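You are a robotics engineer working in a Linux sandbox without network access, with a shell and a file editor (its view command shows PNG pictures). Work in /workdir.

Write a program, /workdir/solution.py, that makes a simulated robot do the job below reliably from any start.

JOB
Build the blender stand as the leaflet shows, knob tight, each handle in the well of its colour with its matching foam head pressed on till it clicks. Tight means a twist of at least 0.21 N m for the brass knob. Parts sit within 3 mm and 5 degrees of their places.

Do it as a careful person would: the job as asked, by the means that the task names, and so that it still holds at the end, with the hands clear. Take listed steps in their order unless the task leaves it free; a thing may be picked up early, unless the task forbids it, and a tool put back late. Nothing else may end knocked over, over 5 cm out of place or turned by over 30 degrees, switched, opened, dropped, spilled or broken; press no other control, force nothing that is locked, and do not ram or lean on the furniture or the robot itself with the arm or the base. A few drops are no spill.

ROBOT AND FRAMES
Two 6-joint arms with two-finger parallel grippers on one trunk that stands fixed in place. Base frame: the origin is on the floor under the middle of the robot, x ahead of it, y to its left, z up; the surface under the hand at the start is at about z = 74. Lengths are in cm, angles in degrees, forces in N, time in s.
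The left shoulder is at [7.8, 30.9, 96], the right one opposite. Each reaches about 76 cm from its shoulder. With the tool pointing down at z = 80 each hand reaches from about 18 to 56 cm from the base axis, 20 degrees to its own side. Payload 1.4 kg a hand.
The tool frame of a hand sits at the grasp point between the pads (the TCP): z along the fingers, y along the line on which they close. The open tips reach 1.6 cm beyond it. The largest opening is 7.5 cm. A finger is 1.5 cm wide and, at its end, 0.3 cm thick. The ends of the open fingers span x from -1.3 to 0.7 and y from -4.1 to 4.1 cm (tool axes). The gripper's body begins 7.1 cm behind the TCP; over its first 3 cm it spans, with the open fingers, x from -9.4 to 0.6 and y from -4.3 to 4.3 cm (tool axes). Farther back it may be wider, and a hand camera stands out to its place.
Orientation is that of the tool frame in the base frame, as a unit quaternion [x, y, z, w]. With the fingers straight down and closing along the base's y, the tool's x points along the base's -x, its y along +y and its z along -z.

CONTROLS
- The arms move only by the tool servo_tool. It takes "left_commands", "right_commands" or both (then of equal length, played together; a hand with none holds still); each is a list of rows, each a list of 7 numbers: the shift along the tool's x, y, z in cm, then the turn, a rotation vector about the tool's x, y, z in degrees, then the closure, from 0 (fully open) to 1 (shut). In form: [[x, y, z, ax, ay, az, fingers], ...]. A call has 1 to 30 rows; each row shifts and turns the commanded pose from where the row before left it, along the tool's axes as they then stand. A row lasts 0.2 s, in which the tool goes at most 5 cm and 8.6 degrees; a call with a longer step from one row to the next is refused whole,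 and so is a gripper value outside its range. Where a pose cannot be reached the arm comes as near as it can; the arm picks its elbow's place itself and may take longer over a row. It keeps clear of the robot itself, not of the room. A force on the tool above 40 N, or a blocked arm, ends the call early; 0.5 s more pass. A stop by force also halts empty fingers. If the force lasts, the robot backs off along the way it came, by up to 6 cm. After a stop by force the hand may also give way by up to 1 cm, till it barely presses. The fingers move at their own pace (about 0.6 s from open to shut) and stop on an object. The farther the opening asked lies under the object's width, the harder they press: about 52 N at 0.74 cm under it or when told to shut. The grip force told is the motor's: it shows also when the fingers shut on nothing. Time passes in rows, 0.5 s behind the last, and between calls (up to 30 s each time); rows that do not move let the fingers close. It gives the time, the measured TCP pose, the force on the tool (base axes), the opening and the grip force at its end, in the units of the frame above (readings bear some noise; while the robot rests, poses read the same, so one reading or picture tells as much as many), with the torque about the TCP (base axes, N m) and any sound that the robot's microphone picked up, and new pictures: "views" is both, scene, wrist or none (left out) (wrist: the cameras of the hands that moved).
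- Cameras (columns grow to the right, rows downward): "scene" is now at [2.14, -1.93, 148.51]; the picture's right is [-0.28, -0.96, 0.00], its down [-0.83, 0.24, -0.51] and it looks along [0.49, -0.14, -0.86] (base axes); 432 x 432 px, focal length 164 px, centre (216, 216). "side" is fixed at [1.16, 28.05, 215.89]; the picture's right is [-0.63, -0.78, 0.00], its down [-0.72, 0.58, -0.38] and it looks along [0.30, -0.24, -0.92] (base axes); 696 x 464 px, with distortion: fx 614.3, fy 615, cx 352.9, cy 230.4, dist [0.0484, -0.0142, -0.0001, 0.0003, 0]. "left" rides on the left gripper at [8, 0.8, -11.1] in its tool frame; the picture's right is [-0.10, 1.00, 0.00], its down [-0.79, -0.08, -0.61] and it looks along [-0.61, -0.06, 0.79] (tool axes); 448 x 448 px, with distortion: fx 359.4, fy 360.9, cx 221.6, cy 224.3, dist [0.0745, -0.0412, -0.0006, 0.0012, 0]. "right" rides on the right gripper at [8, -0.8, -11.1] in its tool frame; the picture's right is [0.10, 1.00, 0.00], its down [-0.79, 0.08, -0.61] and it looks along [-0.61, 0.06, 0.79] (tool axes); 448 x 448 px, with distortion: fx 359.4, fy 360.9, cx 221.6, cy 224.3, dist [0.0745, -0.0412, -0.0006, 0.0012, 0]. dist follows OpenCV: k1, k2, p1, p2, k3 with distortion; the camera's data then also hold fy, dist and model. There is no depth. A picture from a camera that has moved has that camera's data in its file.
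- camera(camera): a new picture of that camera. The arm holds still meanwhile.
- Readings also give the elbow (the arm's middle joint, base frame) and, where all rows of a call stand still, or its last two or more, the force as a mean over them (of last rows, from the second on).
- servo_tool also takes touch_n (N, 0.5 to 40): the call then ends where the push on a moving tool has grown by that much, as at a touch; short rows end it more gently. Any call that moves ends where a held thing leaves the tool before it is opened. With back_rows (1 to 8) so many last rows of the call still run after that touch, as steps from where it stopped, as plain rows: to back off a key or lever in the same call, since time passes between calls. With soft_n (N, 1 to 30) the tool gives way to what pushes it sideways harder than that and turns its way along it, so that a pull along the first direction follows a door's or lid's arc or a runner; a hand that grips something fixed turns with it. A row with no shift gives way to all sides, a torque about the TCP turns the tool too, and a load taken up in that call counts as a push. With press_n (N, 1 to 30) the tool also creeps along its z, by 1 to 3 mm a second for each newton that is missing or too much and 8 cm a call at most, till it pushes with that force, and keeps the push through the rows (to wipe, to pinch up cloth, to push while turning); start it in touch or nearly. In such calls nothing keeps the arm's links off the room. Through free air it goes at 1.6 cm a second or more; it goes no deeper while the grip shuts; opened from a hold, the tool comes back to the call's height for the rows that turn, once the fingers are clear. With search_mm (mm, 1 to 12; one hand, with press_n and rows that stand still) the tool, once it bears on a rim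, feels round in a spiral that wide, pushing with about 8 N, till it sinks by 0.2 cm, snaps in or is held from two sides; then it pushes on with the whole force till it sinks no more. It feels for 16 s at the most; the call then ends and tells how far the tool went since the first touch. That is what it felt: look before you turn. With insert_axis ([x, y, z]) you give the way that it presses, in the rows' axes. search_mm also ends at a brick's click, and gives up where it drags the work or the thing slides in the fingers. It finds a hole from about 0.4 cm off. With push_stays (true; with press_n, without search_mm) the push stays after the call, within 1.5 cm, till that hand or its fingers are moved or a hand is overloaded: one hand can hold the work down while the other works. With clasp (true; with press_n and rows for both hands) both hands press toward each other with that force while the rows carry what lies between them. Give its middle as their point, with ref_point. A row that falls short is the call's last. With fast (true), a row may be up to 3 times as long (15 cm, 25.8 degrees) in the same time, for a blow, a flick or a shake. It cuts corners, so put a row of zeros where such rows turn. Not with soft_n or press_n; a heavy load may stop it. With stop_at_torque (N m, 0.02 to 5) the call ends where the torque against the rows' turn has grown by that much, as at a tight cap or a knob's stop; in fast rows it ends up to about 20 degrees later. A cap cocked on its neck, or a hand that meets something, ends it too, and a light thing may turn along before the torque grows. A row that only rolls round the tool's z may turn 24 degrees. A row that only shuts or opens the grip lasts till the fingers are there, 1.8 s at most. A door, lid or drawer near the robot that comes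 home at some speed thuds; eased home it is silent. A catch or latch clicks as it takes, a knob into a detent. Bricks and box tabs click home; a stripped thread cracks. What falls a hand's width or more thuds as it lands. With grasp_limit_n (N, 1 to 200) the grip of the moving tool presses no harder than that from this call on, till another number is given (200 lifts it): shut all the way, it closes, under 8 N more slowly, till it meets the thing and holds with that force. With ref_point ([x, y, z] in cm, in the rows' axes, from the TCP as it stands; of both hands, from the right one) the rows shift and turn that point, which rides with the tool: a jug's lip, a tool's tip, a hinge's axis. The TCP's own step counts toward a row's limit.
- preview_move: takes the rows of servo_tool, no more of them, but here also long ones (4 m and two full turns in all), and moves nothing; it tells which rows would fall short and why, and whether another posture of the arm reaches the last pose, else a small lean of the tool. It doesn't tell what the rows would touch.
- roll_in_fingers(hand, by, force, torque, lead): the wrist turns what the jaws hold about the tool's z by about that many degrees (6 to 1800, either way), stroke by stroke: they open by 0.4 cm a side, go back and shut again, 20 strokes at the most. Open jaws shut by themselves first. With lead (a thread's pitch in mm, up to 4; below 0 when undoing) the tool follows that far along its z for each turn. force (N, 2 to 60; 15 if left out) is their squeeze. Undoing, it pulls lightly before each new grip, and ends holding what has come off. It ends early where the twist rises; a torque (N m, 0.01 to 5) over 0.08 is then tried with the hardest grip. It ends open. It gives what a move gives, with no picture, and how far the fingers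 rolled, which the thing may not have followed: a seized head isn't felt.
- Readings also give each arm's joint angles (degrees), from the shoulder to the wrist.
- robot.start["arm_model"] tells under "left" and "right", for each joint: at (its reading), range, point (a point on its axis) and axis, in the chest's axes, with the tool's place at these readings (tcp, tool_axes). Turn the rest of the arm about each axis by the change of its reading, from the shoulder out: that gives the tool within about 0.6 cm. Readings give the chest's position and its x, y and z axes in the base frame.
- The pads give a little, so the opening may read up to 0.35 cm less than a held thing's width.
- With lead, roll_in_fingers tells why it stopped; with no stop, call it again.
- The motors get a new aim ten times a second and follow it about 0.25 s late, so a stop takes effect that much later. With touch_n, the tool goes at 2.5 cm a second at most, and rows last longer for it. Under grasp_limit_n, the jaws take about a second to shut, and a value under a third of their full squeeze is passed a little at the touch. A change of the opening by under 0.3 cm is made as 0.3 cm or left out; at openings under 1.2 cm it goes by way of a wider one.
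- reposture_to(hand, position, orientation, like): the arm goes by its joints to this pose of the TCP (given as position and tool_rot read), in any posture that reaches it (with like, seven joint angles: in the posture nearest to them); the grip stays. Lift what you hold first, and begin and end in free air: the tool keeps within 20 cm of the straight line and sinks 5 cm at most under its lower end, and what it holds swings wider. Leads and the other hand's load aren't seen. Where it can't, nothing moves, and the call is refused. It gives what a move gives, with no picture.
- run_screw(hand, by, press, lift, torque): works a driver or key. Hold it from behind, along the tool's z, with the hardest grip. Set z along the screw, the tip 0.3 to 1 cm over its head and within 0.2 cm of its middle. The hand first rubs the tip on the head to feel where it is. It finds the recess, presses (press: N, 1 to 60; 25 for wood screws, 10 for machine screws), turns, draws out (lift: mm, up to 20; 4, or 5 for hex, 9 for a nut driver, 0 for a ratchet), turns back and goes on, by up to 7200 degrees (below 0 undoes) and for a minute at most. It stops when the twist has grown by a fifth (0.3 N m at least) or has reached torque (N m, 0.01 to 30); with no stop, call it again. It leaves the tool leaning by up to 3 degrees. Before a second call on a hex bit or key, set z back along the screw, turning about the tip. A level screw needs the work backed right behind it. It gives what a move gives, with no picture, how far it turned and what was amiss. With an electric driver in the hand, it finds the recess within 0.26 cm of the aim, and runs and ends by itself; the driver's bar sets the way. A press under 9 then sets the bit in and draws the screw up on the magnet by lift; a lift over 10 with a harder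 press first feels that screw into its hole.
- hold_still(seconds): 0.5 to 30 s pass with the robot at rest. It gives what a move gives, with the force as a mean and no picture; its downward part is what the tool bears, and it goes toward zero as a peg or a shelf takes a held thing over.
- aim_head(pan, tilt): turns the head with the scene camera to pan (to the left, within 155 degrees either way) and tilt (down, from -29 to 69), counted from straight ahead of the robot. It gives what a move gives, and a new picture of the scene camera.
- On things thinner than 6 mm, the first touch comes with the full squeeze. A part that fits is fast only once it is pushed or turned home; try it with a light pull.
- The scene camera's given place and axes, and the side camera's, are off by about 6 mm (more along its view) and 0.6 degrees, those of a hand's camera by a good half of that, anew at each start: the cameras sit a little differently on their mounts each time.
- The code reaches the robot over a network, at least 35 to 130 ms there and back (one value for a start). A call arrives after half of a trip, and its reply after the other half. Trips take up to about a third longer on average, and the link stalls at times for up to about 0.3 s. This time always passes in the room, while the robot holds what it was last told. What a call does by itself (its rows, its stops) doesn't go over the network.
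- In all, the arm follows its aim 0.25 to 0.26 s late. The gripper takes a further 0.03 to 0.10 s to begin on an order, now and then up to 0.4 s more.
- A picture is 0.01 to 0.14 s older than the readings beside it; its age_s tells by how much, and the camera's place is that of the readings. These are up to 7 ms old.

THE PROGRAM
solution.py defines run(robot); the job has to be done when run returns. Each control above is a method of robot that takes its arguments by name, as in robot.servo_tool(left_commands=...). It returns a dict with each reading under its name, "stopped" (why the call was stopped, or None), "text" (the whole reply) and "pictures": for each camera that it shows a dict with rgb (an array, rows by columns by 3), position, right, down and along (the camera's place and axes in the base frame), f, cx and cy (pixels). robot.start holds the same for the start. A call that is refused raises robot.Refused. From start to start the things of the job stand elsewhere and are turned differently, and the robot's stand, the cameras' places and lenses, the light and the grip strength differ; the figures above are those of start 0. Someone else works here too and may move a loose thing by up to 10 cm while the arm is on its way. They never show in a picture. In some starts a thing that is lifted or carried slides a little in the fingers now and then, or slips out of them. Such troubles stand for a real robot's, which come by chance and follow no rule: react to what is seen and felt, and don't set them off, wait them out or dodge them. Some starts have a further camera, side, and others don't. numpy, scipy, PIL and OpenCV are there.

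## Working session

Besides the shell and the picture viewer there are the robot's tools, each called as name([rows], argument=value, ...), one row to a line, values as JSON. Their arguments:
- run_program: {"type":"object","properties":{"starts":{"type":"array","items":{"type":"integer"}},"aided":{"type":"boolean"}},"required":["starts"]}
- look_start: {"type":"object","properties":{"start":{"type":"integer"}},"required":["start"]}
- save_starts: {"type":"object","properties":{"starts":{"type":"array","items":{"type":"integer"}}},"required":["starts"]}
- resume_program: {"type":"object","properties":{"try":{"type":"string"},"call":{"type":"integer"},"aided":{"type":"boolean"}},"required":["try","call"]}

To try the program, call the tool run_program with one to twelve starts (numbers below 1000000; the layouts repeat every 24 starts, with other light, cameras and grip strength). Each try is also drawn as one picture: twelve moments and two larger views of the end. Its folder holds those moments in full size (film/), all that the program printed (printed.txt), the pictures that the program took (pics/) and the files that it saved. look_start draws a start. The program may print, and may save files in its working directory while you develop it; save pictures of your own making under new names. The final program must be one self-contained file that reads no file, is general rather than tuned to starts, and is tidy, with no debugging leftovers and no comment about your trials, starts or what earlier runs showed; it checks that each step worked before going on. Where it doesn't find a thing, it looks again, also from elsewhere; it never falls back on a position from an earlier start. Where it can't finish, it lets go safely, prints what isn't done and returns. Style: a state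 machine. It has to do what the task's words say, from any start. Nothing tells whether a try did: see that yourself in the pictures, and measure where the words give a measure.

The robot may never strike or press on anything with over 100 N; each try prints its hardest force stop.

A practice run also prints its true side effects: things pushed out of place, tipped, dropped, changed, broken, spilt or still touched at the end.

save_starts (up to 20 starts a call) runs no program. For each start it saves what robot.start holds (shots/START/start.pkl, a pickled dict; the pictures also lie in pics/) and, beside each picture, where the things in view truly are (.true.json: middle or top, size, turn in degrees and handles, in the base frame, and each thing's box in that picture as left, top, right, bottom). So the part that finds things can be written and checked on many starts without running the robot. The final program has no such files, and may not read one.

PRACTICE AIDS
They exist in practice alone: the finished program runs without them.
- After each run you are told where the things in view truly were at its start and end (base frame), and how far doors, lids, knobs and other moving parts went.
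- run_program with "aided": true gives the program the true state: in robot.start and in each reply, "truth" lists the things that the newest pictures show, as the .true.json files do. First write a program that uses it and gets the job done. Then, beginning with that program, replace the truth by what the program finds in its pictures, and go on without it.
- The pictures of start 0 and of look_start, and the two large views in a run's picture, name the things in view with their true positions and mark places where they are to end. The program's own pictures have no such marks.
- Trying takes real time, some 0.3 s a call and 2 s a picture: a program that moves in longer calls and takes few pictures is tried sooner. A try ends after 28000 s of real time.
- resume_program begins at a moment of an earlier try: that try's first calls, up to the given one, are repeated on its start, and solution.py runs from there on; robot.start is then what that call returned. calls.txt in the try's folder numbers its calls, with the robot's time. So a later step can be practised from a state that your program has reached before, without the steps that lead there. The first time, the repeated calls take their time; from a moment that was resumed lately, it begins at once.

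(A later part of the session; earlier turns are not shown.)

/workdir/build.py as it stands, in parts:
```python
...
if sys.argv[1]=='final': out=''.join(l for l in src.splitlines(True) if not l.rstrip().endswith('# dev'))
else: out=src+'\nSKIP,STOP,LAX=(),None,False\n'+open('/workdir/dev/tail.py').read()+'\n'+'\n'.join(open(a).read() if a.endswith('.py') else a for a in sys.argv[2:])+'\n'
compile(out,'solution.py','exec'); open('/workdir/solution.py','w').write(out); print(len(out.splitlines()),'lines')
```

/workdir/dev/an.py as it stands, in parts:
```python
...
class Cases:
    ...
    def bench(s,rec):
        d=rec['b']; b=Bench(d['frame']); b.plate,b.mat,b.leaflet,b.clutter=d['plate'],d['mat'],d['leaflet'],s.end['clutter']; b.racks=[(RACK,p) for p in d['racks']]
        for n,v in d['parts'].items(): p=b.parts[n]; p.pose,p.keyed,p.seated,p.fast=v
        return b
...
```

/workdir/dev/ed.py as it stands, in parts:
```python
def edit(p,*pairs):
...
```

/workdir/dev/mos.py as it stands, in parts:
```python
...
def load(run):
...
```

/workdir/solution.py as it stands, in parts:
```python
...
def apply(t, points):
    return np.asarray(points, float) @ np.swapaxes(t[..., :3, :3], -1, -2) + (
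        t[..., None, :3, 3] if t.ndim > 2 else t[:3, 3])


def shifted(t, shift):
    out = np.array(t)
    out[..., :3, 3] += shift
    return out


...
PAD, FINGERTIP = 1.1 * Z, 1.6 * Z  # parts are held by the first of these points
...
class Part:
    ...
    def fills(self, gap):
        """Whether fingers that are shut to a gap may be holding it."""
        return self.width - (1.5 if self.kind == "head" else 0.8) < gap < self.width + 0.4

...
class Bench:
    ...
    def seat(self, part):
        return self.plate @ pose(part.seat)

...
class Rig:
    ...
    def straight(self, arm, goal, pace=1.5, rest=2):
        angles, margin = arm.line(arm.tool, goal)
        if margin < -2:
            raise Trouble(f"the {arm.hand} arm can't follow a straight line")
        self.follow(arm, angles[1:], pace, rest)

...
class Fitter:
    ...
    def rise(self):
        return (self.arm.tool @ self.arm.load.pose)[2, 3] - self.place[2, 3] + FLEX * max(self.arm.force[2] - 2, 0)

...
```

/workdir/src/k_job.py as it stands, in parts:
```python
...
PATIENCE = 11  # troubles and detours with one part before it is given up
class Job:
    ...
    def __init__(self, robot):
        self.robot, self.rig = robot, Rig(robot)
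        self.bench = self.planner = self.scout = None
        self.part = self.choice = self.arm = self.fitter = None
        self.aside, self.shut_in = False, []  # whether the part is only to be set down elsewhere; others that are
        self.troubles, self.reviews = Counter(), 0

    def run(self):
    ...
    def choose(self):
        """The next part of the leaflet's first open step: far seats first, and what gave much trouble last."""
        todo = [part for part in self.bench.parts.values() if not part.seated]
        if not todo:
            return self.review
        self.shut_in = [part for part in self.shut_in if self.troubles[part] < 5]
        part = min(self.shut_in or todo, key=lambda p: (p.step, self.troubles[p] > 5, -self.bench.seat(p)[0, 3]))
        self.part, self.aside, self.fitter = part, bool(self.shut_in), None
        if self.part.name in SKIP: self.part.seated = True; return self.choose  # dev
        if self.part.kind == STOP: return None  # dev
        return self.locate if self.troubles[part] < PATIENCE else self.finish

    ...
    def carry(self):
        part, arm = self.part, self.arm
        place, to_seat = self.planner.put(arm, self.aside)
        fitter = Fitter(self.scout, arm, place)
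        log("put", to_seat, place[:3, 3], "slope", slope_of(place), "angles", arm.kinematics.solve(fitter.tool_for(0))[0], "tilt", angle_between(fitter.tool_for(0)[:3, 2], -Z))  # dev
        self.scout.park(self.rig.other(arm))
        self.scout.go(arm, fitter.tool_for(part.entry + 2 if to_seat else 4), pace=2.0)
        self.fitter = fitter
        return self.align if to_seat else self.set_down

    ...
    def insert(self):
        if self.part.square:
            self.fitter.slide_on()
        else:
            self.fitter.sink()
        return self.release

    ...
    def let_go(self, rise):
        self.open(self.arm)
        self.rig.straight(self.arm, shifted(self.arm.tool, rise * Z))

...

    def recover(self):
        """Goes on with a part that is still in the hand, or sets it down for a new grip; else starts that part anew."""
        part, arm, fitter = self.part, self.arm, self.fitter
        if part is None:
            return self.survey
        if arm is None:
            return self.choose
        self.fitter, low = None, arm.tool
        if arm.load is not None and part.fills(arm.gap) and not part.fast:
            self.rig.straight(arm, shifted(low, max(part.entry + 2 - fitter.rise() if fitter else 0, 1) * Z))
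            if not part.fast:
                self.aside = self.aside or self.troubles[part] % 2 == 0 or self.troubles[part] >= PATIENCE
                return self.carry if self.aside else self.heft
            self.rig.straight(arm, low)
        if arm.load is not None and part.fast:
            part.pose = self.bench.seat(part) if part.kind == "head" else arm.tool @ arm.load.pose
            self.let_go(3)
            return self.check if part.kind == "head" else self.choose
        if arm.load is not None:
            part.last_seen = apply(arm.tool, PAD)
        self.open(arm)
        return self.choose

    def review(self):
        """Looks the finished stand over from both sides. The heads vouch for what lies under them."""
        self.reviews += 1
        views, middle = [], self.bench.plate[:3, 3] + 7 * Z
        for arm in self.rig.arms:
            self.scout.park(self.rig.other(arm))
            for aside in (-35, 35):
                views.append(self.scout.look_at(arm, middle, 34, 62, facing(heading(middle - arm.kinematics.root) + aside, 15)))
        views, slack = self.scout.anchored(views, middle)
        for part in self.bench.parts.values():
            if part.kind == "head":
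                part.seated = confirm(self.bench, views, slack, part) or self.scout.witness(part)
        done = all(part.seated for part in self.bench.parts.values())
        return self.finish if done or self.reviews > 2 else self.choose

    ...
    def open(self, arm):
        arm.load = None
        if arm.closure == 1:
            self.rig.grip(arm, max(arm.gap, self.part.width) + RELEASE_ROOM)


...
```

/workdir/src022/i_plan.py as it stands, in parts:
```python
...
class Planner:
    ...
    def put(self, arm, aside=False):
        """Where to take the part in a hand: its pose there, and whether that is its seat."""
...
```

View /workdir/v/show.png

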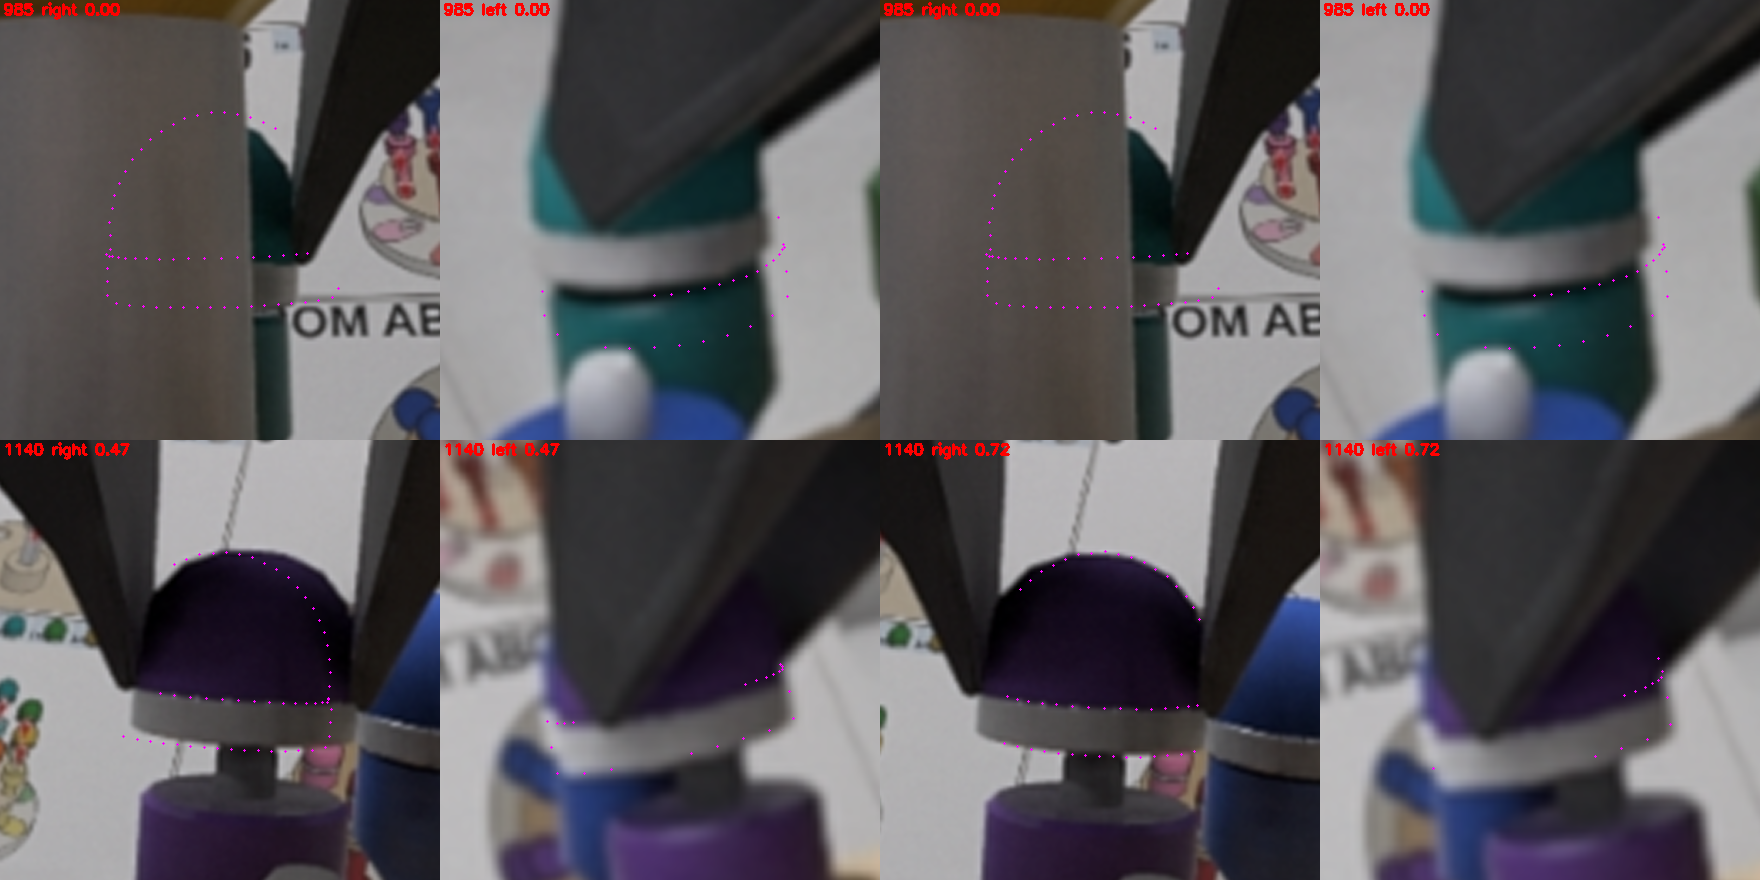

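```bash
cd /workdir && pkill -f "for s in 95"; pkill -f an2.py; python3 - <<'EOF'
import sys; sys.path.insert(0,'/workdir/dev')
from ed import edit
edit('k_job.py',
('    def recover(self):','    def review(self):'),
'''    def recover(self):
        """Goes on with a part that is still in the hand, or sets it down for a new grip; else starts that part anew.

        What is fast is let go where it is, and so is a head low on its pin, which would take its handle along.
        """
        part, arm, fitter = self.part, self.arm, self.fitter
        if part is None:
            return self.survey
        if arm is None:
            return self.choose
        self.fitter, low = None, arm.tool
        stuck = part.kind == "head" and arm.load is not None and fitter is not None and fitter.rise() < 0.3
        if arm.load is not None and part.fills(arm.gap) and not (part.fast or stuck):
            self.rig.straight(arm, shifted(low, max(part.entry + 2 - fitter.rise() if fitter else 0, 1) * Z))
            if not part.fast:
                self.aside = self.aside or self.troubles[part] % 2 == 0 or self.troubles[part] >= PATIENCE
                return self.carry if self.aside else self.heft
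            self.rig.straight(arm, low)
        if arm.load is not None and (part.fast or stuck):
            clicked = part.fast and part.kind == "head"
            part.pose = self.bench.seat(part) if clicked else arm.tool @ arm.load.pose
            self.let_go(3)
            return self.check if clicked else self.choose
        if arm.load is not None:
            part.last_seen = apply(arm.tool, PAD)
        self.open(arm)
        return self.choose

''')
EOF
(python3 dev/mock.py 16 0.15 2>&1 | tail -8) & (python3 dev/mock.py 8 0.15 2>&1 | tail -8); wait; rm -rf src023; cp -r src src023; python3 build.py dev; wc -l solution.py
```

```text
Trouble: no way to put the disc down.
Trouble: no way to put the disc down.
Trouble: no way to put the disc down.
Trouble: no way to put the disc down.
Trouble: no way to put the disc down.
Trouble: no way to put the disc down.
Not done: disc, sleeve, knob, teal handle, blue handle, purple handle, pink handle, red handle, orange handle, yellow handle, green handle, teal head, blue head, purple head, pink head, red head, orange head, yellow head, green head.
sim 415.7999999999937 calls 300 cpu 7.3122053146362305
The stand is built.
sim 2000.4000000001604 calls 1233 cpu 35.37628889083862
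2603 lines
2603 solution.py
```

```bash
cd /workdir && for f in /tmp/mock16.txt /tmp/mock8.txt; do grep -c PRINT $f; done; grep -v "   to \|anchor\|inspect\|hover" /tmp/mock16.txt | sed -n 1,200p | cut -c1-200 | grep -n "disc" | head -40
```

```text
1
15
52:   0 -- locate disc
53:   0 -- plan disc
54:   0 -- approach disc
56:   0 -- descend disc
57:   0 -- grasp disc
59:   0 -- heft disc
61:   0 -- carry disc
63:   0 -- align disc
67:   0 -- insert disc
68:   0 -- release disc
69:   0 -- check disc
70:   0 check disc [0.00 0.00 0.00] slope 0.00 yaw 0.00 share 1.00 200 sz 0.01 [0.10 0.10]
71:   0 -- choose disc
```

```bash
cd /workdir && grep -v "   to \|anchor" /tmp/mock8.txt | cut -c1-200 | grep -n "disc" -A1 | grep -v "^--" | head -70; grep "disc" runs/022_start80/log.txt | head -20 | cut -c1-200
```

```text
27:   0 -- locate disc
28:   0 inspect disc [69.30 -28.30 74.80] slope 0.00 yaw 0.00 share 1.00 200 like 1.00 [0.00 0.00 0.00] [2.00 2.00 2.00]
29:   0 -- plan disc
30:   0 -- approach disc
31-   0 pick right cost 0.89 angles [-0.78 64.42 62.12 9.56 -11.09 -11.30] tilt 45.00
33:   0 -- descend disc
34:   0 -- grasp disc
35-   0 grasp: miss [-0.00 -0.04 -0.01 0.07 0.07 0.03] gap 3.10 of 3.20 force [0.00 0.00 1.50] moved [0.00 0.00 0.00 0.00 0.00 0.00] sag [-0.04 -0.29 0.03 0.34 -0.03 -0.01]
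36:   0 -- heft disc
37-   0 held [0.00 0.00 0.00 0.00 0.00 0.00] share 1.00 200 gap 3.10
38:   0 -- carry disc
39-   0 put True [61.00 -2.00 80.00] slope 0.00 angles [29.15 54.86 68.38 12.56 9.90 10.06] tilt 45.07
40:   0 -- align disc
41-   0 observer -70.18 [-16.19 21.10 4.69]
44:   0 -- insert disc
45-   0   PECK 1
65:   0 PRINT Trouble: the disc doesn't go into its place.
66:   0 -- recover disc
67:   0 -- heft disc
68-   0 held [0.00 0.00 0.00 0.00 0.00 0.00] share 1.00 200 gap 3.10
69:   0 -- carry disc
70-   0 put True [61.00 -2.00 80.00] slope 0.00 angles [29.15 54.86 68.38 12.56 9.90 10.06] tilt 45.07
71:   0 -- align disc
72-   0 observer -70.85 [-16.19 21.10 4.69]
75:   0 -- insert disc
76-   0   PECK 1
96:   0 PRINT Trouble: the disc doesn't go into its place.
97:   0 -- recover disc
98:   0 -- carry disc
99:   0 PRINT Trouble: no way to put the disc down.
100:   0 -- recover disc
101:   0 -- carry disc
102:   0 PRINT Trouble: no way to put the disc down.
103:   0 -- recover disc
104:   0 -- carry disc
105:   0 PRINT Trouble: no way to put the disc down.
106:   0 -- recover disc
107:   0 -- carry disc
108:   0 PRINT Trouble: no way to put the disc down.
109:   0 -- recover disc
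110:   0 -- carry disc
111:   0 PRINT Trouble: no way to put the disc down.
112:   0 -- recover disc
113:   0 -- carry disc
114:   0 PRINT Trouble: no way to put the disc down.
115:   0 -- recover disc
116:   0 -- carry disc
117:   0 PRINT Trouble: no way to put the disc down.
118:   0 -- recover disc
119:   0 -- carry disc
120:   0 PRINT Trouble: no way to put the disc down.
121:   0 -- recover disc
122:   0 -- carry disc
123:   0 PRINT Trouble: no way to put the disc down.
124:   0 -- recover disc
125:   0 -- carry disc
126:   0 PRINT Trouble: no way to put the disc down.
127:   0 -- recover disc
128:   0 -- carry disc
129:   0 PRINT Trouble: no way to put the disc down.
130:   0 -- recover disc
131:   0 -- carry disc
132:   0 PRINT Trouble: no way to put the disc down.
133:   0 -- finish disc
134:   0 PRINT Not done: disc, sleeve, knob, teal handle, blue handle, purple handle, pink handle, red handle, orange handle, yellow handle, green handle, teal head, blue head, purple head, pink head, red
  54 found disc 0.94 [69.38 -28.82 75.85] 0.00
 112 -- locate disc
 116 inspect disc [68.97 -28.74 74.73] slope 0.18 yaw 0.16 share 0.91 177 like 0.89 [0.18 0.18 0.18] [1.80 1.80 1.80]
 116 -- plan disc
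 116 -- approach disc
 119 -- descend disc
 123 -- grasp disc
 126 -- heft disc
 127 -- carry disc
 128 -- align disc
 136 -- insert disc
 158 -- release disc
 160 -- check disc
 161 check disc [0.00 0.01 0.09] slope 0.16 yaw 0.29 share 0.97 177 sz 0.01 [0.10 0.10]
 161 -- choose disc
```

```bash
cd /workdir && python3 - <<'EOF'
import sys; sys.path.insert(0,'/workdir/dev')
from ed import edit
edit('k_job.py',
'''        self.troubles, self.reviews = Counter(), 0
''','''        self.regrip = False  # whether the part is to be set down and taken anew
        self.troubles, self.reviews = Counter(), 0
''',
'self.part, self.aside, self.fitter = part, bool(self.shut_in), None','self.part, self.aside, self.regrip, self.fitter = part, bool(self.shut_in), False, None',
'self.planner.put(arm, self.aside)','self.planner.put(arm, self.aside or self.regrip)',
'''                self.aside = self.aside or self.troubles[part] % 2 == 0 or self.troubles[part] >= PATIENCE
                return self.carry if self.aside else self.heft
''','''                self.regrip = self.troubles[part] % 2 == 0 or self.troubles[part] >= PATIENCE
                return self.carry if self.aside or self.regrip else self.heft
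''')
EOF
(python3 dev/mock.py 8 0.15 2>&1 | tail -8); rm -rf src023; cp -r src src023; python3 build.py dev
```

```text
Trouble: the disc doesn't go into its place.
Trouble: the disc doesn't go into its place.
Trouble: no way to put the disc down.
Trouble: the sleeve doesn't go into its place.
The stand is built.
sim 2156.000000000088 calls 1381 cpu 28.607897996902466
2604 lines
```

run_program(starts=[82,86,88,104,109,96,97,98,100,107,118,114])

```text
start 82: the program ran to its end; ended at 1104 s after 561 calls; force stops 1, the hardest at 40 N; side effects: none; picture: runs/023_start82/film.png
truly, at the start (base frame, cm): thick spacer middle [53.2, 26.4, 76.5], turned -90.0 degrees; holed disc middle [51.8, -11.7, 76.0], turned 89.0 degrees; slim sleeve middle [30.8, 32.2, 76.8], turned 44.0 degrees; red blender handle middle [38.5, 47.5, 75.1], turned 60.0 degrees; orange blender handle middle [63.6, 33.5, 79.0], turned -116.0 degrees; yellow blender handle middle [35.5, 22.3, 79.0], turned -90.0 degrees; green blender handle middle [61.2, 22.0, 79.0], turned 102.0 degrees; teal blender handle middle [53.2, 37.9, 79.0], turned 34.0 degrees; blue blender handle middle [45.0, 22.3, 79.0], turned -90.0 degrees; purple blender handle middle [33.4, 9.3, 79.0], turned 109.0 degrees; pink blender handle middle [47.5, 39.7, 79.0], turned -56.0 degrees; brass knob middle [53.4, 21.7, 75.8], turned -1.0 degrees; red foam head middle [31.2, 17.5, 75.9], turned 164.0 degrees; orange foam head middle [36.1, 2.2, 75.9], turned -12.0 degrees; yellow foam head middle [38.7, -16.1, 75.9], turned 143.0 degrees; green foam head middle [49.8, -22.8, 75.9], turned -136.0 degrees
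truly, at the end (base frame, cm): thick spacer middle [51.0, 8.0, 78.3], turned -91.0 degrees; holed disc middle [51.0, 8.0, 81.2], turned 90.0 degrees; slim sleeve middle [51.0, 8.0, 84.4], turned 2.0 degrees; red blender handle middle [38.5, 47.5, 75.1], turned 60.0 degrees; orange blender handle middle [63.6, 33.5, 79.0], turned -116.0 degrees; yellow blender handle middle [35.5, 22.3, 79.0], turned -90.0 degrees; green blender handle middle [61.2, 22.0, 79.0], turned 102.0 degrees; teal blender handle middle [53.2, 37.9, 79.0], turned 34.0 degrees; blue blender handle middle [45.0, 22.3, 79.0], turned -90.0 degrees; purple blender handle middle [33.4, 9.3, 79.0], turned 109.0 degrees; pink blender handle middle [47.5, 39.7, 79.0], turned -56.0 degrees; brass knob middle [53.4, 21.7, 75.8], turned -1.0 degrees; red foam head middle [31.2, 17.5, 75.9], turned 164.0 degrees; orange foam head middle [36.1, 2.2, 75.9], turned -12.0 degrees; yellow foam head middle [38.7, -16.1, 75.9], turned 143.0 degrees; green foam head middle [49.8, -22.8, 75.9], turned -136.0 degrees

start 86: the program ran to its end; ended at 2678 s after 1341 calls; force stops 0; side effects: none; picture: runs/023_start86/film.png
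truly, at the start (base frame, cm): thick spacer middle [41.7, 20.6, 76.5], turned -33.0 degrees; holed disc middle [56.8, -22.4, 76.0], turned -74.0 degrees; slim sleeve middle [66.2, 2.8, 75.1], turned -76.0 degrees; red blender handle middle [52.4, 25.9, 79.0], turned -9.0 degrees; orange blender handle middle [30.8, 19.4, 79.0], turned -72.0 degrees; yellow blender handle middle [35.1, 6.9, 79.0], turned -48.0 degrees; green blender handle middle [41.4, 29.8, 79.0], turned 27.0 degrees; teal blender handle middle [64.9, 10.0, 78.2], turned -55.0 degrees; blue blender handle middle [47.1, 12.5, 79.0], turned 64.0 degrees; purple blender handle middle [47.4, 27.3, 79.0], turned 139.0 degrees; pink blender handle middle [51.5, 19.8, 79.0], turned 66.0 degrees; brass knob middle [53.4, 14.1, 75.8], turned -158.0 degrees; red foam head middle [33.3, -5.9, 75.9], turned -96.0 degrees; orange foam head middle [50.9, -36.8, 75.7], turned 178.0 degrees; yellow foam head middle [55.5, -35.6, 75.9], turned 136.0 degrees; green foam head middle [36.2, -19.3, 75.9], turned -176.0 degrees
truly, at the end (base frame, cm): thick spacer middle [50.9, -2.0, 78.3], turned -87.0 degrees; holed disc middle [51.0, -2.0, 81.2], turned -93.0 degrees; slim sleeve middle [51.0, -2.0, 84.4], turned 86.0 degrees; red blender handle middle [44.7, -1.7, 80.3], turned -37.0 degrees; orange blender handle middle [46.3, -6.1, 80.2], turned -100.0 degrees; yellow blender handle middle [50.6, -8.2, 80.2], turned -56.0 degrees; green blender handle middle [55.1, -6.6, 80.2], turned -4.0 degrees; teal blender handle middle [57.1, -2.3, 80.2], turned -125.0 degrees; blue blender handle middle [55.5, 2.2, 80.2], turned 39.0 degrees; purple blender handle middle [51.2, 4.2, 80.2], turned 90.0 degrees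; pink blender handle middle [46.8, 2.6, 80.2], turned 53.0 degrees; brass knob middle [50.9, -2.0, 87.4], turned 169.0 degrees; red foam head middle [44.7, -1.7, 85.0], turned -79.0 degrees; orange foam head middle [46.3, -6.2, 85.1], turned -93.0 degrees; yellow foam head middle [50.6, -8.2, 85.1], turned 161.0 degrees; green foam head middle [55.1, -6.6, 85.0], turned -164.0 degrees

start 88: the program ran to its end; ended at 2530 s after 1299 calls; force stops 0; side effects: none; picture: runs/023_start88/film.png
truly, at the start (base frame, cm): thick spacer middle [40.3, 24.5, 76.5], turned -46.0 degrees; holed disc middle [68.0, -20.4, 76.0], turned -80.0 degrees; slim sleeve middle [73.1, 23.3, 76.8], turned -176.0 degrees; red blender handle middle [75.0, 32.3, 78.2], turned 166.0 degrees; orange blender handle middle [41.6, 12.4, 79.0], turned 102.0 degrees; yellow blender handle middle [62.6, 21.5, 79.0], turned 26.0 degrees; green blender handle middle [45.2, 1.7, 79.0], turned 69.0 degrees; teal blender handle middle [70.3, 32.1, 79.0], turned 117.0 degrees; blue blender handle middle [44.2, 17.5, 79.0], turned 171.0 degrees; purple blender handle middle [50.8, 31.4, 79.0], turned 7.0 degrees; pink blender handle middle [59.9, 36.0, 79.0], turned 155.0 degrees; brass knob middle [68.0, 23.0, 75.8], turned -90.0 degrees; red foam head middle [40.4, 2.1, 75.9], turned 81.0 degrees; orange foam head middle [73.9, -4.0, 75.9], turned 92.0 degrees; yellow foam head middle [51.7, -5.4, 75.9], turned -126.0 degrees; green foam head middle [50.1, -11.6, 75.9], turned -38.0 degrees
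truly, at the end (base frame, cm): thick spacer middle [61.1, 8.0, 78.3], turned -90.0 degrees; holed disc middle [61.1, 8.1, 81.2], turned -90.0 degrees; slim sleeve middle [61.1, 8.1, 84.4], turned 179.0 degrees; red blender handle middle [54.8, 8.1, 80.2], turned 136.0 degrees; orange blender handle middle [56.6, 3.7, 80.2], turned 98.0 degrees; yellow blender handle middle [61.0, 1.9, 80.2], turned 33.0 degrees; green blender handle middle [65.4, 3.7, 80.2], turned 64.0 degrees; teal blender handle middle [67.2, 8.1, 80.2], turned 89.0 degrees; blue blender handle middle [65.4, 12.5, 80.2], turned 150.0 degrees; purple blender handle middle [61.0, 14.3, 80.3], turned -12.0 degrees; pink blender handle middle [56.7, 12.5, 80.2], turned 130.0 degrees; brass knob middle [61.1, 8.1, 87.4], turned -111.0 degrees; red foam head middle [54.9, 8.1, 85.0], turned 102.0 degrees; orange foam head middle [56.6, 3.7, 85.0], turned 121.0 degrees; yellow foam head middle [61.0, 1.9, 85.0], turned -106.0 degrees; green foam head middle [65.4, 3.7, 85.0], turned -27.0 degrees

start 104: the program ran to its end; ended at 2419 s after 1310 calls; force stops 0; side effects: none; picture: runs/023_start104/film.png
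truly, at the start (base frame, cm): thick spacer middle [73.4, 17.0, 76.5], turned -78.0 degrees; holed disc middle [69.3, -28.3, 76.0], turned 0.0 degrees; slim sleeve middle [62.9, 15.7, 76.8], turned -177.0 degrees; red blender handle middle [42.0, 25.6, 79.0], turned 67.0 degrees; orange blender handle middle [41.7, 17.2, 79.0], turned 92.0 degrees; yellow blender handle middle [52.3, 13.6, 79.0], turned -6.0 degrees; green blender handle middle [48.8, 19.9, 79.0], turned 150.0 degrees; teal blender handle middle [50.3, 29.1, 79.0], turned 64.0 degrees; blue blender handle middle [43.7, 7.3, 79.0], turned 132.0 degrees; purple blender handle middle [43.0, -8.2, 79.0], turned -121.0 degrees; pink blender handle middle [72.5, 25.4, 79.0], turned -87.0 degrees; brass knob middle [68.0, 10.9, 75.8], turned 73.0 degrees; red foam head middle [43.3, 1.3, 75.9], turned -3.0 degrees; orange foam head middle [46.1, -26.5, 75.9], turned 18.0 degrees; yellow foam head middle [57.4, -17.2, 75.9], turned 99.0 degrees; green foam head middle [55.8, -27.0, 75.9], turned -99.0 degrees
truly, at the end (base frame, cm): thick spacer middle [61.1, -1.8, 78.3], turned -87.0 degrees; holed disc middle [61.1, -1.8, 81.2], turned 1.0 degrees; slim sleeve middle [61.1, -1.9, 84.4], turned 90.0 degrees; red blender handle middle [54.9, -1.9, 80.2], turned 49.0 degrees; orange blender handle middle [56.7, -6.3, 80.2], turned 64.0 degrees; yellow blender handle middle [61.1, -8.1, 80.2], turned -32.0 degrees; green blender handle middle [65.5, -6.1, 80.2], turned 148.0 degrees; teal blender handle middle [67.3, -1.7, 80.2], turned 28.0 degrees; blue blender handle middle [65.4, 2.6, 80.2], turned 102.0 degrees; purple blender handle middle [61.0, 4.4, 80.2], turned -100.0 degrees; pink blender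 handle middle [56.6, 2.5, 80.2], turned -109.0 degrees; brass knob middle [61.1, -1.8, 87.4], turned 93.0 degrees; red foam head middle [54.9, -2.0, 85.0], turned -23.0 degrees; orange foam head middle [56.7, -6.4, 85.0], turned 33.0 degrees; yellow foam head middle [61.1, -8.1, 85.0], turned 103.0 degrees; green foam head middle [65.5, -6.1, 85.0], turned -74.0 degrees

start 109: the program ran to its end; ended at 2260 s after 1156 calls; force stops 0; side effects: none; picture: runs/023_start109/film.png
truly, at the start (base frame, cm): thick spacer middle [58.3, 15.2, 76.5], turned -29.0 degrees; holed disc middle [53.6, -30.8, 76.0], turned -177.0 degrees; slim sleeve middle [46.2, 17.4, 76.8], turned -96.0 degrees; red blender handle middle [51.2, 9.9, 79.0], turned 77.0 degrees; orange blender handle middle [34.2, 17.6, 79.0], turned -66.0 degrees; yellow blender handle middle [30.5, 2.2, 79.0], turned -90.0 degrees; green blender handle middle [42.1, 11.0, 79.0], turned -75.0 degrees; teal blender handle middle [25.8, 5.3, 79.0], turned 37.0 degrees; blue blender handle middle [44.9, 4.4, 79.0], turned -90.0 degrees; purple blender handle middle [34.1, 13.1, 79.0], turned -1.0 degrees; pink blender handle middle [60.0, 4.1, 78.2], turned 60.0 degrees; brass knob middle [53.0, 3.0, 75.8], turned -90.0 degrees; red foam head middle [39.4, -25.7, 75.9], turned -124.0 degrees; orange foam head middle [33.8, -35.5, 75.9], turned -166.0 degrees; yellow foam head middle [28.3, -12.7, 75.9], turned -157.0 degrees; green foam head middle [30.8, -27.7, 75.9], turned 57.0 degrees
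truly, at the end (base frame, cm): thick spacer middle [46.1, -12.1, 78.3], turned -2.0 degrees; holed disc middle [46.1, -12.1, 81.2], turned 178.0 degrees; slim sleeve middle [46.0, -12.1, 84.4], turned -92.0 degrees; red blender handle middle [39.9, -11.9, 80.2], turned 32.0 degrees; orange blender handle middle [41.6, -16.3, 80.2], turned -102.0 degrees; yellow blender handle middle [45.8, -18.3, 80.2], turned -129.0 degrees; green blender handle middle [50.3, -16.6, 80.2], turned -67.0 degrees; teal blender handle middle [52.2, -12.3, 80.2], turned 0.0 degrees; blue blender handle middle [50.5, -7.8, 80.2], turned -110.0 degrees; purple blender handle middle [46.2, -5.9, 80.2], turned 0.0 degrees; pink blender handle middle [41.8, -7.6, 80.2], turned 36.0 degrees; brass knob middle [46.0, -12.1, 87.4], turned -91.0 degrees; red foam head middle [39.9, -11.9, 85.0], turned -60.0 degrees; orange foam head middle [41.6, -16.4, 85.0], turned -142.0 degrees; yellow foam head middle [45.9, -18.3, 85.1], turned 162.0 degrees; green foam head middle [50.3, -16.6, 85.0], turned 41.0 degrees

start 96: the program ran to its end; ended at 2530 s after 1277 calls; force stops 0; side effects: none; picture: runs/023_start96/film.png
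truly, at the start (base frame, cm): thick spacer middle [58.0, 12.4, 76.5], turned -167.0 degrees; holed disc middle [53.6, -33.3, 76.0], turned -173.0 degrees; slim sleeve middle [62.0, 22.0, 75.1], turned 93.0 degrees; red blender handle middle [44.9, 9.5, 79.0], turned -31.0 degrees; orange blender handle middle [46.1, 16.8, 79.0], turned 43.0 degrees; yellow blender handle middle [33.4, 6.9, 79.0], turned -60.0 degrees; green blender handle middle [47.5, -20.9, 79.0], turned -90.0 degrees; teal blender handle middle [37.1, 24.4, 79.0], turned -38.0 degrees; blue blender handle middle [46.3, 5.0, 79.0], turned 1.0 degrees; purple blender handle middle [27.2, 16.8, 79.0], turned 7.0 degrees; pink blender handle middle [54.8, 21.2, 79.0], turned 71.0 degrees; brass knob middle [53.0, 8.0, 75.8], turned -90.0 degrees; red foam head middle [33.3, -14.9, 75.9], turned 134.0 degrees; orange foam head middle [25.4, -32.4, 75.9], turned 83.0 degrees; yellow foam head middle [24.1, 11.0, 75.6], turned 77.0 degrees; green foam head middle [52.0, -20.6, 75.9], turned -126.0 degrees
truly, at the end (base frame, cm): thick spacer middle [45.9, -6.7, 78.3], turned 180.0 degrees; holed disc middle [45.9, -6.7, 81.2], turned 179.0 degrees; slim sleeve middle [45.8, -6.7, 84.4], turned 88.0 degrees; red blender handle middle [39.7, -6.5, 80.2], turned -52.0 degrees; orange blender handle middle [41.4, -11.0, 80.2], turned 23.0 degrees; yellow blender handle middle [45.7, -12.8, 80.2], turned -101.0 degrees; green blender handle middle [50.2, -11.1, 80.2], turned -102.0 degrees; teal blender handle middle [52.1, -6.8, 80.2], turned -10.0 degrees; blue blender handle middle [50.3, -2.3, 80.2], turned -33.0 degrees; purple blender handle middle [46.0, -0.4, 80.2], turned -18.0 degrees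; pink blender handle middle [41.6, -2.3, 80.2], turned 36.0 degrees; brass knob middle [45.9, -6.6, 87.4], turned -151.0 degrees; red foam head middle [39.7, -6.5, 85.0], turned 129.0 degrees; orange foam head middle [41.4, -11.0, 85.0], turned 174.0 degrees; yellow foam head middle [45.7, -12.9, 85.0], turned -45.0 degrees; green foam head middle [50.2, -11.1, 85.0], turned -151.0 degrees

start 97: the program ran to its end; ended at 2769 s after 1382 calls; force stops 0; side effects: none; picture: runs/023_start97/film.png
truly, at the start (base frame, cm): thick spacer middle [59.5, 19.1, 76.5], turned -87.0 degrees; holed disc middle [59.5, -30.5, 76.0], turned -90.0 degrees; slim sleeve middle [65.7, 16.1, 76.8], turned 81.0 degrees; red blender handle middle [70.0, 17.7, 78.2], turned 7.0 degrees; orange blender handle middle [36.8, 23.7, 79.0], turned 54.0 degrees; yellow blender handle middle [58.3, 5.6, 79.0], turned -91.0 degrees; green blender handle middle [36.9, 2.5, 79.0], turned -41.0 degrees; teal blender handle middle [45.7, 18.8, 79.0], turned -41.0 degrees; blue blender handle middle [38.9, -4.6, 79.0], turned 153.0 degrees; purple blender handle middle [47.1, 10.1, 79.0], turned 36.0 degrees; pink blender handle middle [64.2, 21.6, 79.0], turned 135.0 degrees; brass knob middle [63.0, 8.0, 75.8], turned -90.0 degrees; red foam head middle [39.1, -12.7, 75.9], turned 176.0 degrees; orange foam head middle [58.2, -47.0, 75.4], turned 177.0 degrees; yellow foam head middle [37.9, -30.9, 75.9], turned -137.0 degrees; green foam head middle [35.1, -24.9, 75.9], turned -53.0 degrees
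truly, at the end (base frame, cm): thick spacer middle [56.2, -6.8, 78.3], turned -90.0 degrees; holed disc middle [56.2, -6.7, 81.2], turned -89.0 degrees; slim sleeve middle [56.2, -6.8, 84.4], turned 1.0 degrees; red blender handle middle [49.9, -6.9, 80.2], turned -10.0 degrees; orange blender handle middle [51.9, -11.2, 80.2], turned 17.0 degrees; yellow blender handle middle [56.3, -13.0, 80.2], turned -102.0 degrees; green blender handle middle [60.6, -11.1, 80.2], turned -39.0 degrees; teal blender handle middle [62.3, -6.6, 80.2], turned -10.0 degrees; blue blender handle middle [60.4, -2.2, 80.2], turned 147.0 degrees; purple blender handle middle [56.0, -0.5, 80.2], turned 27.0 degrees; pink blender handle middle [51.7, -2.5, 80.2], turned 112.0 degrees; brass knob middle [56.2, -6.7, 87.4], turned -57.0 degrees; red foam head middle [50.0, -6.9, 85.0], turned 167.0 degrees; orange foam head middle [52.0, -11.2, 85.1], turned -109.0 degrees; yellow foam head middle [56.3, -13.0, 85.1], turned -120.0 degrees; green foam head middle [60.6, -11.1, 85.0], turned -37.0 degrees

start 98: the program ran to its end; ended at 2309 s after 1243 calls; force stops 0; side effects: none; picture: runs/023_start98/film.png
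truly, at the start (base frame, cm): thick spacer middle [49.0, 29.8, 76.5], turned -143.0 degrees; holed disc middle [54.5, -25.5, 76.0], turned -90.0 degrees; slim sleeve middle [34.6, 34.5, 75.1], turned -7.0 degrees; red blender handle middle [30.6, 12.6, 79.0], turned 78.0 degrees; orange blender handle middle [32.8, 25.2, 79.0], turned 47.0 degrees; yellow blender handle middle [34.8, 9.4, 79.0], turned -171.0 degrees; green blender handle middle [61.7, 15.2, 79.0], turned 175.0 degrees; teal blender handle middle [40.7, 25.0, 79.0], turned 3.0 degrees; blue blender handle middle [42.2, 12.1, 79.0], turned 82.0 degrees; purple blender handle middle [42.9, 18.6, 79.0], turned -39.0 degrees; pink blender handle middle [51.4, 22.3, 79.0], turned 42.0 degrees; brass knob middle [51.8, 13.2, 75.8], turned -107.0 degrees; red foam head middle [54.3, -14.7, 75.9], turned -22.0 degrees; orange foam head middle [52.5, -37.2, 75.6], turned 114.0 degrees; yellow foam head middle [30.1, -18.9, 75.9], turned -166.0 degrees; green foam head middle [44.6, -36.8, 75.7], turned 99.0 degrees
truly, at the end (base frame, cm): thick spacer middle [51.1, -1.9, 78.3], turned -179.0 degrees; holed disc middle [51.1, -2.0, 81.2], turned -89.0 degrees; slim sleeve middle [51.1, -2.0, 84.4], turned 179.0 degrees; red blender handle middle [44.8, -2.0, 80.2], turned 45.0 degrees; orange blender handle middle [46.7, -6.3, 80.2], turned 24.0 degrees; yellow blender handle middle [51.0, -8.2, 80.2], turned 179.0 degrees; green blender handle middle [55.5, -6.4, 80.2], turned -179.0 degrees; teal blender handle middle [57.2, -1.9, 80.2], turned -72.0 degrees; blue blender handle middle [55.3, 2.5, 80.2], turned 57.0 degrees; purple blender handle middle [51.0, 4.3, 80.2], turned -56.0 degrees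; pink blender handle middle [46.6, 2.4, 80.2], turned 22.0 degrees; brass knob middle [51.1, -1.9, 87.4], turned -133.0 degrees; red foam head middle [44.8, -2.1, 85.0], turned -22.0 degrees; orange foam head middle [46.7, -6.3, 85.1], turned -178.0 degrees; yellow foam head middle [51.1, -8.2, 85.1], turned -179.0 degrees; green foam head middle [55.5, -6.4, 85.0], turned 177.0 degrees

start 100: the program ran to its end; ended at 2265 s after 1176 calls; force stops 0; side effects: none; picture: runs/023_start100/film.png
truly, at the start (base frame, cm): thick spacer middle [58.5, 18.7, 76.5], turned -147.0 degrees; holed disc middle [49.5, -30.5, 76.0], turned -90.0 degrees; slim sleeve middle [52.0, 23.5, 76.8], turned -166.0 degrees; red blender handle middle [24.0, 16.2, 78.2], turned 155.0 degrees; orange blender handle middle [42.2, 12.9, 79.0], turned 18.0 degrees; yellow blender handle middle [30.5, 7.3, 79.0], turned -90.0 degrees; green blender handle middle [35.3, 12.6, 79.0], turned 99.0 degrees; teal blender handle middle [27.1, 31.3, 75.1], turned -13.0 degrees; blue blender handle middle [37.8, 8.3, 79.0], turned 96.0 degrees; purple blender handle middle [25.3, 10.4, 79.0], turned -48.0 degrees; pink blender handle middle [40.0, 23.8, 79.0], turned -90.0 degrees; brass knob middle [49.9, 5.7, 75.8], turned -74.0 degrees; red foam head middle [38.7, -40.0, 75.9], turned 60.0 degrees; orange foam head middle [26.5, -23.9, 75.9], turned -85.0 degrees; yellow foam head middle [38.5, -32.2, 75.9], turned 63.0 degrees; green foam head middle [42.6, -19.7, 75.9], turned 29.0 degrees
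truly, at the end (base frame, cm): thick spacer middle [46.0, -6.9, 78.3], turned 180.0 degrees; holed disc middle [46.1, -6.9, 81.2], turned -91.0 degrees; slim sleeve middle [46.1, -6.9, 84.4], turned 179.0 degrees; red blender handle middle [40.0, -6.8, 80.2], turned 107.0 degrees; orange blender handle middle [41.7, -11.2, 80.2], turned -4.0 degrees; yellow blender handle middle [46.0, -13.1, 80.2], turned -133.0 degrees; green blender handle middle [50.4, -11.4, 80.2], turned 31.0 degrees; teal blender handle middle [52.3, -7.1, 80.2], turned 122.0 degrees; blue blender handle middle [50.6, -2.6, 80.2], turned 57.0 degrees; purple blender handle middle [46.2, -0.8, 80.2], turned -71.0 degrees; pink blender handle middle [41.8, -2.5, 80.2], turned -120.0 degrees; brass knob middle [46.1, -6.9, 87.4], turned -95.0 degrees; red foam head middle [40.0, -6.8, 85.0], turned 147.0 degrees; orange foam head middle [41.7, -11.2, 85.0], turned -58.0 degrees; yellow foam head middle [46.0, -13.1, 85.1], turned 90.0 degrees; green foam head middle [50.4, -11.4, 85.0], turned 25.0 degrees

start 107: the program ran to its end; ended at 2421 s after 1211 calls; force stops 0; side effects: none; picture: runs/023_start107/film.png
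truly, at the start (base frame, cm): thick spacer middle [57.3, 29.8, 76.5], turned -84.0 degrees; holed disc middle [54.5, -25.5, 76.0], turned -90.0 degrees; slim sleeve middle [63.7, 9.7, 76.8], turned 17.0 degrees; red blender handle middle [32.0, 22.5, 79.0], turned 110.0 degrees; orange blender handle middle [49.4, 24.6, 79.0], turned 28.0 degrees; yellow blender handle middle [41.9, 13.1, 79.0], turned -100.0 degrees; green blender handle middle [29.0, 28.8, 78.2], turned -61.0 degrees; teal blender handle middle [59.4, 19.9, 79.0], turned -99.0 degrees; blue blender handle middle [34.0, 7.3, 79.0], turned -90.0 degrees; purple blender handle middle [52.8, 19.4, 79.0], turned -45.0 degrees; pink blender handle middle [30.3, 2.9, 79.0], turned -124.0 degrees; brass knob middle [53.1, 13.0, 75.8], turned 39.0 degrees; red foam head middle [39.7, -15.6, 75.9], turned -114.0 degrees; orange foam head middle [48.7, -37.2, 75.6], turned -78.0 degrees; yellow foam head middle [68.0, -6.8, 75.2], turned -73.0 degrees; green foam head middle [38.1, -20.8, 75.9], turned -109.0 degrees
truly, at the end (base frame, cm): thick spacer middle [51.1, -1.9, 78.3], turned -90.0 degrees; holed disc middle [51.1, -2.0, 81.2], turned -90.0 degrees; slim sleeve middle [51.0, -2.0, 84.4], turned -1.0 degrees; red blender handle middle [44.8, -2.0, 80.2], turned 102.0 degrees; orange blender handle middle [46.7, -6.3, 80.2], turned -8.0 degrees; yellow blender handle middle [51.0, -8.2, 80.2], turned -101.0 degrees; green blender handle middle [55.4, -6.4, 80.2], turned -90.0 degrees; teal blender handle middle [57.2, -2.1, 80.2], turned -170.0 degrees; blue blender handle middle [55.4, 2.4, 80.2], turned -96.0 degrees; purple blender handle middle [51.1, 4.3, 80.2], turned -69.0 degrees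; pink blender handle middle [46.7, 2.4, 80.2], turned -110.0 degrees; brass knob middle [51.0, -2.0, 87.4], turned 26.0 degrees; red foam head middle [44.8, -2.0, 85.0], turned -72.0 degrees; orange foam head middle [46.7, -6.3, 85.1], turned -2.0 degrees; yellow foam head middle [51.0, -8.2, 85.1], turned 129.0 degrees; green foam head middle [55.4, -6.4, 85.0], turned -99.0 degrees

start 118: the program ran to its end; ended at 2332 s after 1197 calls; force stops 0; side effects: none; picture: runs/023_start118/film.png
truly, at the start (base frame, cm): thick spacer middle [37.0, 15.2, 76.5], turned -141.0 degrees; holed disc middle [60.7, -37.2, 76.0], turned 94.0 degrees; slim sleeve middle [57.4, 14.2, 76.8], turned 61.0 degrees; red blender handle middle [45.5, 6.3, 79.0], turned 46.0 degrees; orange blender handle middle [35.7, 9.7, 79.0], turned 39.0 degrees; yellow blender handle middle [40.3, -8.4, 79.0], turned -60.0 degrees; green blender handle middle [46.9, 16.1, 79.0], turned -159.0 degrees; teal blender handle middle [36.2, 22.9, 78.2], turned 11.0 degrees; blue blender handle middle [50.0, 2.2, 79.0], turned -90.0 degrees; purple blender handle middle [34.0, 4.8, 78.2], turned -33.0 degrees; pink blender handle middle [69.9, 6.4, 78.2], turned 55.0 degrees; brass knob middle [63.0, 3.0, 75.8], turned -90.0 degrees; red foam head middle [33.7, -6.6, 75.5], turned -15.0 degrees; orange foam head middle [35.6, -47.3, 75.5], turned -104.0 degrees; yellow foam head middle [68.6, -12.7, 75.9], turned -112.0 degrees; green foam head middle [33.7, -18.3, 75.6], turned -86.0 degrees
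truly, at the end (base frame, cm): thick spacer middle [56.1, -12.0, 78.3], turned 180.0 degrees; holed disc middle [56.0, -12.0, 81.2], turned 89.0 degrees; slim sleeve middle [56.0, -12.0, 84.4], turned 89.0 degrees; red blender handle middle [49.9, -11.9, 80.2], turned 29.0 degrees; orange blender handle middle [51.6, -16.4, 80.2], turned 10.0 degrees; yellow blender handle middle [55.9, -18.2, 80.2], turned -79.0 degrees; green blender handle middle [60.4, -16.4, 80.2], turned -171.0 degrees; teal blender handle middle [62.2, -12.1, 80.2], turned 27.0 degrees; blue blender handle middle [60.4, -7.7, 80.2], turned -78.0 degrees; purple blender handle middle [56.1, -5.8, 80.2], turned -84.0 degrees; pink blender handle middle [51.7, -7.6, 80.2], turned 37.0 degrees; brass knob middle [56.0, -12.0, 87.4], turned -100.0 degrees; red foam head middle [49.9, -11.9, 85.0], turned 5.0 degrees; orange foam head middle [51.6, -16.4, 85.0], turned -47.0 degrees; yellow foam head middle [56.0, -18.2, 85.1], turned -109.0 degrees; green foam head middle [60.4, -16.4, 85.0], turned -87.0 degrees

start 114: the program ran to its end; ended at 2366 s after 1251 calls; force stops 0; side effects: none; picture: runs/023_start114/film.png
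truly, at the start (base frame, cm): thick spacer middle [47.4, 14.9, 76.5], turned 1.0 degrees; holed disc middle [46.4, -20.2, 76.0], turned 0.0 degrees; slim sleeve middle [58.0, 16.0, 76.8], turned 15.0 degrees; red blender handle middle [57.8, 21.0, 79.0], turned 100.0 degrees; orange blender handle middle [25.5, 29.8, 79.0], turned -84.0 degrees; yellow blender handle middle [29.3, 6.2, 79.0], turned -54.0 degrees; green blender handle middle [50.4, 27.0, 79.0], turned -128.0 degrees; teal blender handle middle [26.1, 23.8, 79.0], turned 170.0 degrees; blue blender handle middle [40.0, 12.3, 79.0], turned -90.0 degrees; purple blender handle middle [45.1, 27.0, 79.0], turned -115.0 degrees; pink blender handle middle [46.7, 19.5, 79.0], turned -31.0 degrees; brass knob middle [51.8, 12.8, 75.8], turned -178.0 degrees; red foam head middle [35.6, -32.0, 75.9], turned 32.0 degrees; orange foam head middle [24.5, -36.9, 75.6], turned -31.0 degrees; yellow foam head middle [23.8, -11.4, 75.6], turned 111.0 degrees; green foam head middle [33.1, -26.8, 75.9], turned 94.0 degrees
truly, at the end (base frame, cm): thick spacer middle [46.1, -2.0, 78.3], turned -90.0 degrees; holed disc middle [46.1, -2.0, 81.2], turned -1.0 degrees; slim sleeve middle [46.1, -2.0, 84.4], turned -92.0 degrees; red blender handle middle [39.9, -1.9, 80.2], turned 73.0 degrees; orange blender handle middle [41.6, -6.3, 80.2], turned -157.0 degrees; yellow blender handle middle [45.9, -8.2, 80.2], turned -99.0 degrees; green blender handle middle [50.4, -6.4, 80.2], turned -156.0 degrees; teal blender handle middle [52.2, -2.1, 80.2], turned 119.0 degrees; blue blender handle middle [50.5, 2.3, 80.2], turned -116.0 degrees; purple blender handle middle [46.1, 4.2, 80.2], turned -146.0 degrees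; pink blender handle middle [41.7, 2.5, 80.2], turned -57.0 degrees; brass knob middle [46.0, -2.0, 87.4], turned 146.0 degrees; red foam head middle [39.9, -1.9, 85.0], turned 102.0 degrees; orange foam head middle [41.6, -6.3, 85.0], turned -15.0 degrees; yellow foam head middle [46.0, -8.2, 85.0], turned 73.0 degrees; green foam head middle [50.4, -6.4, 85.0], turned 89.0 degrees
```

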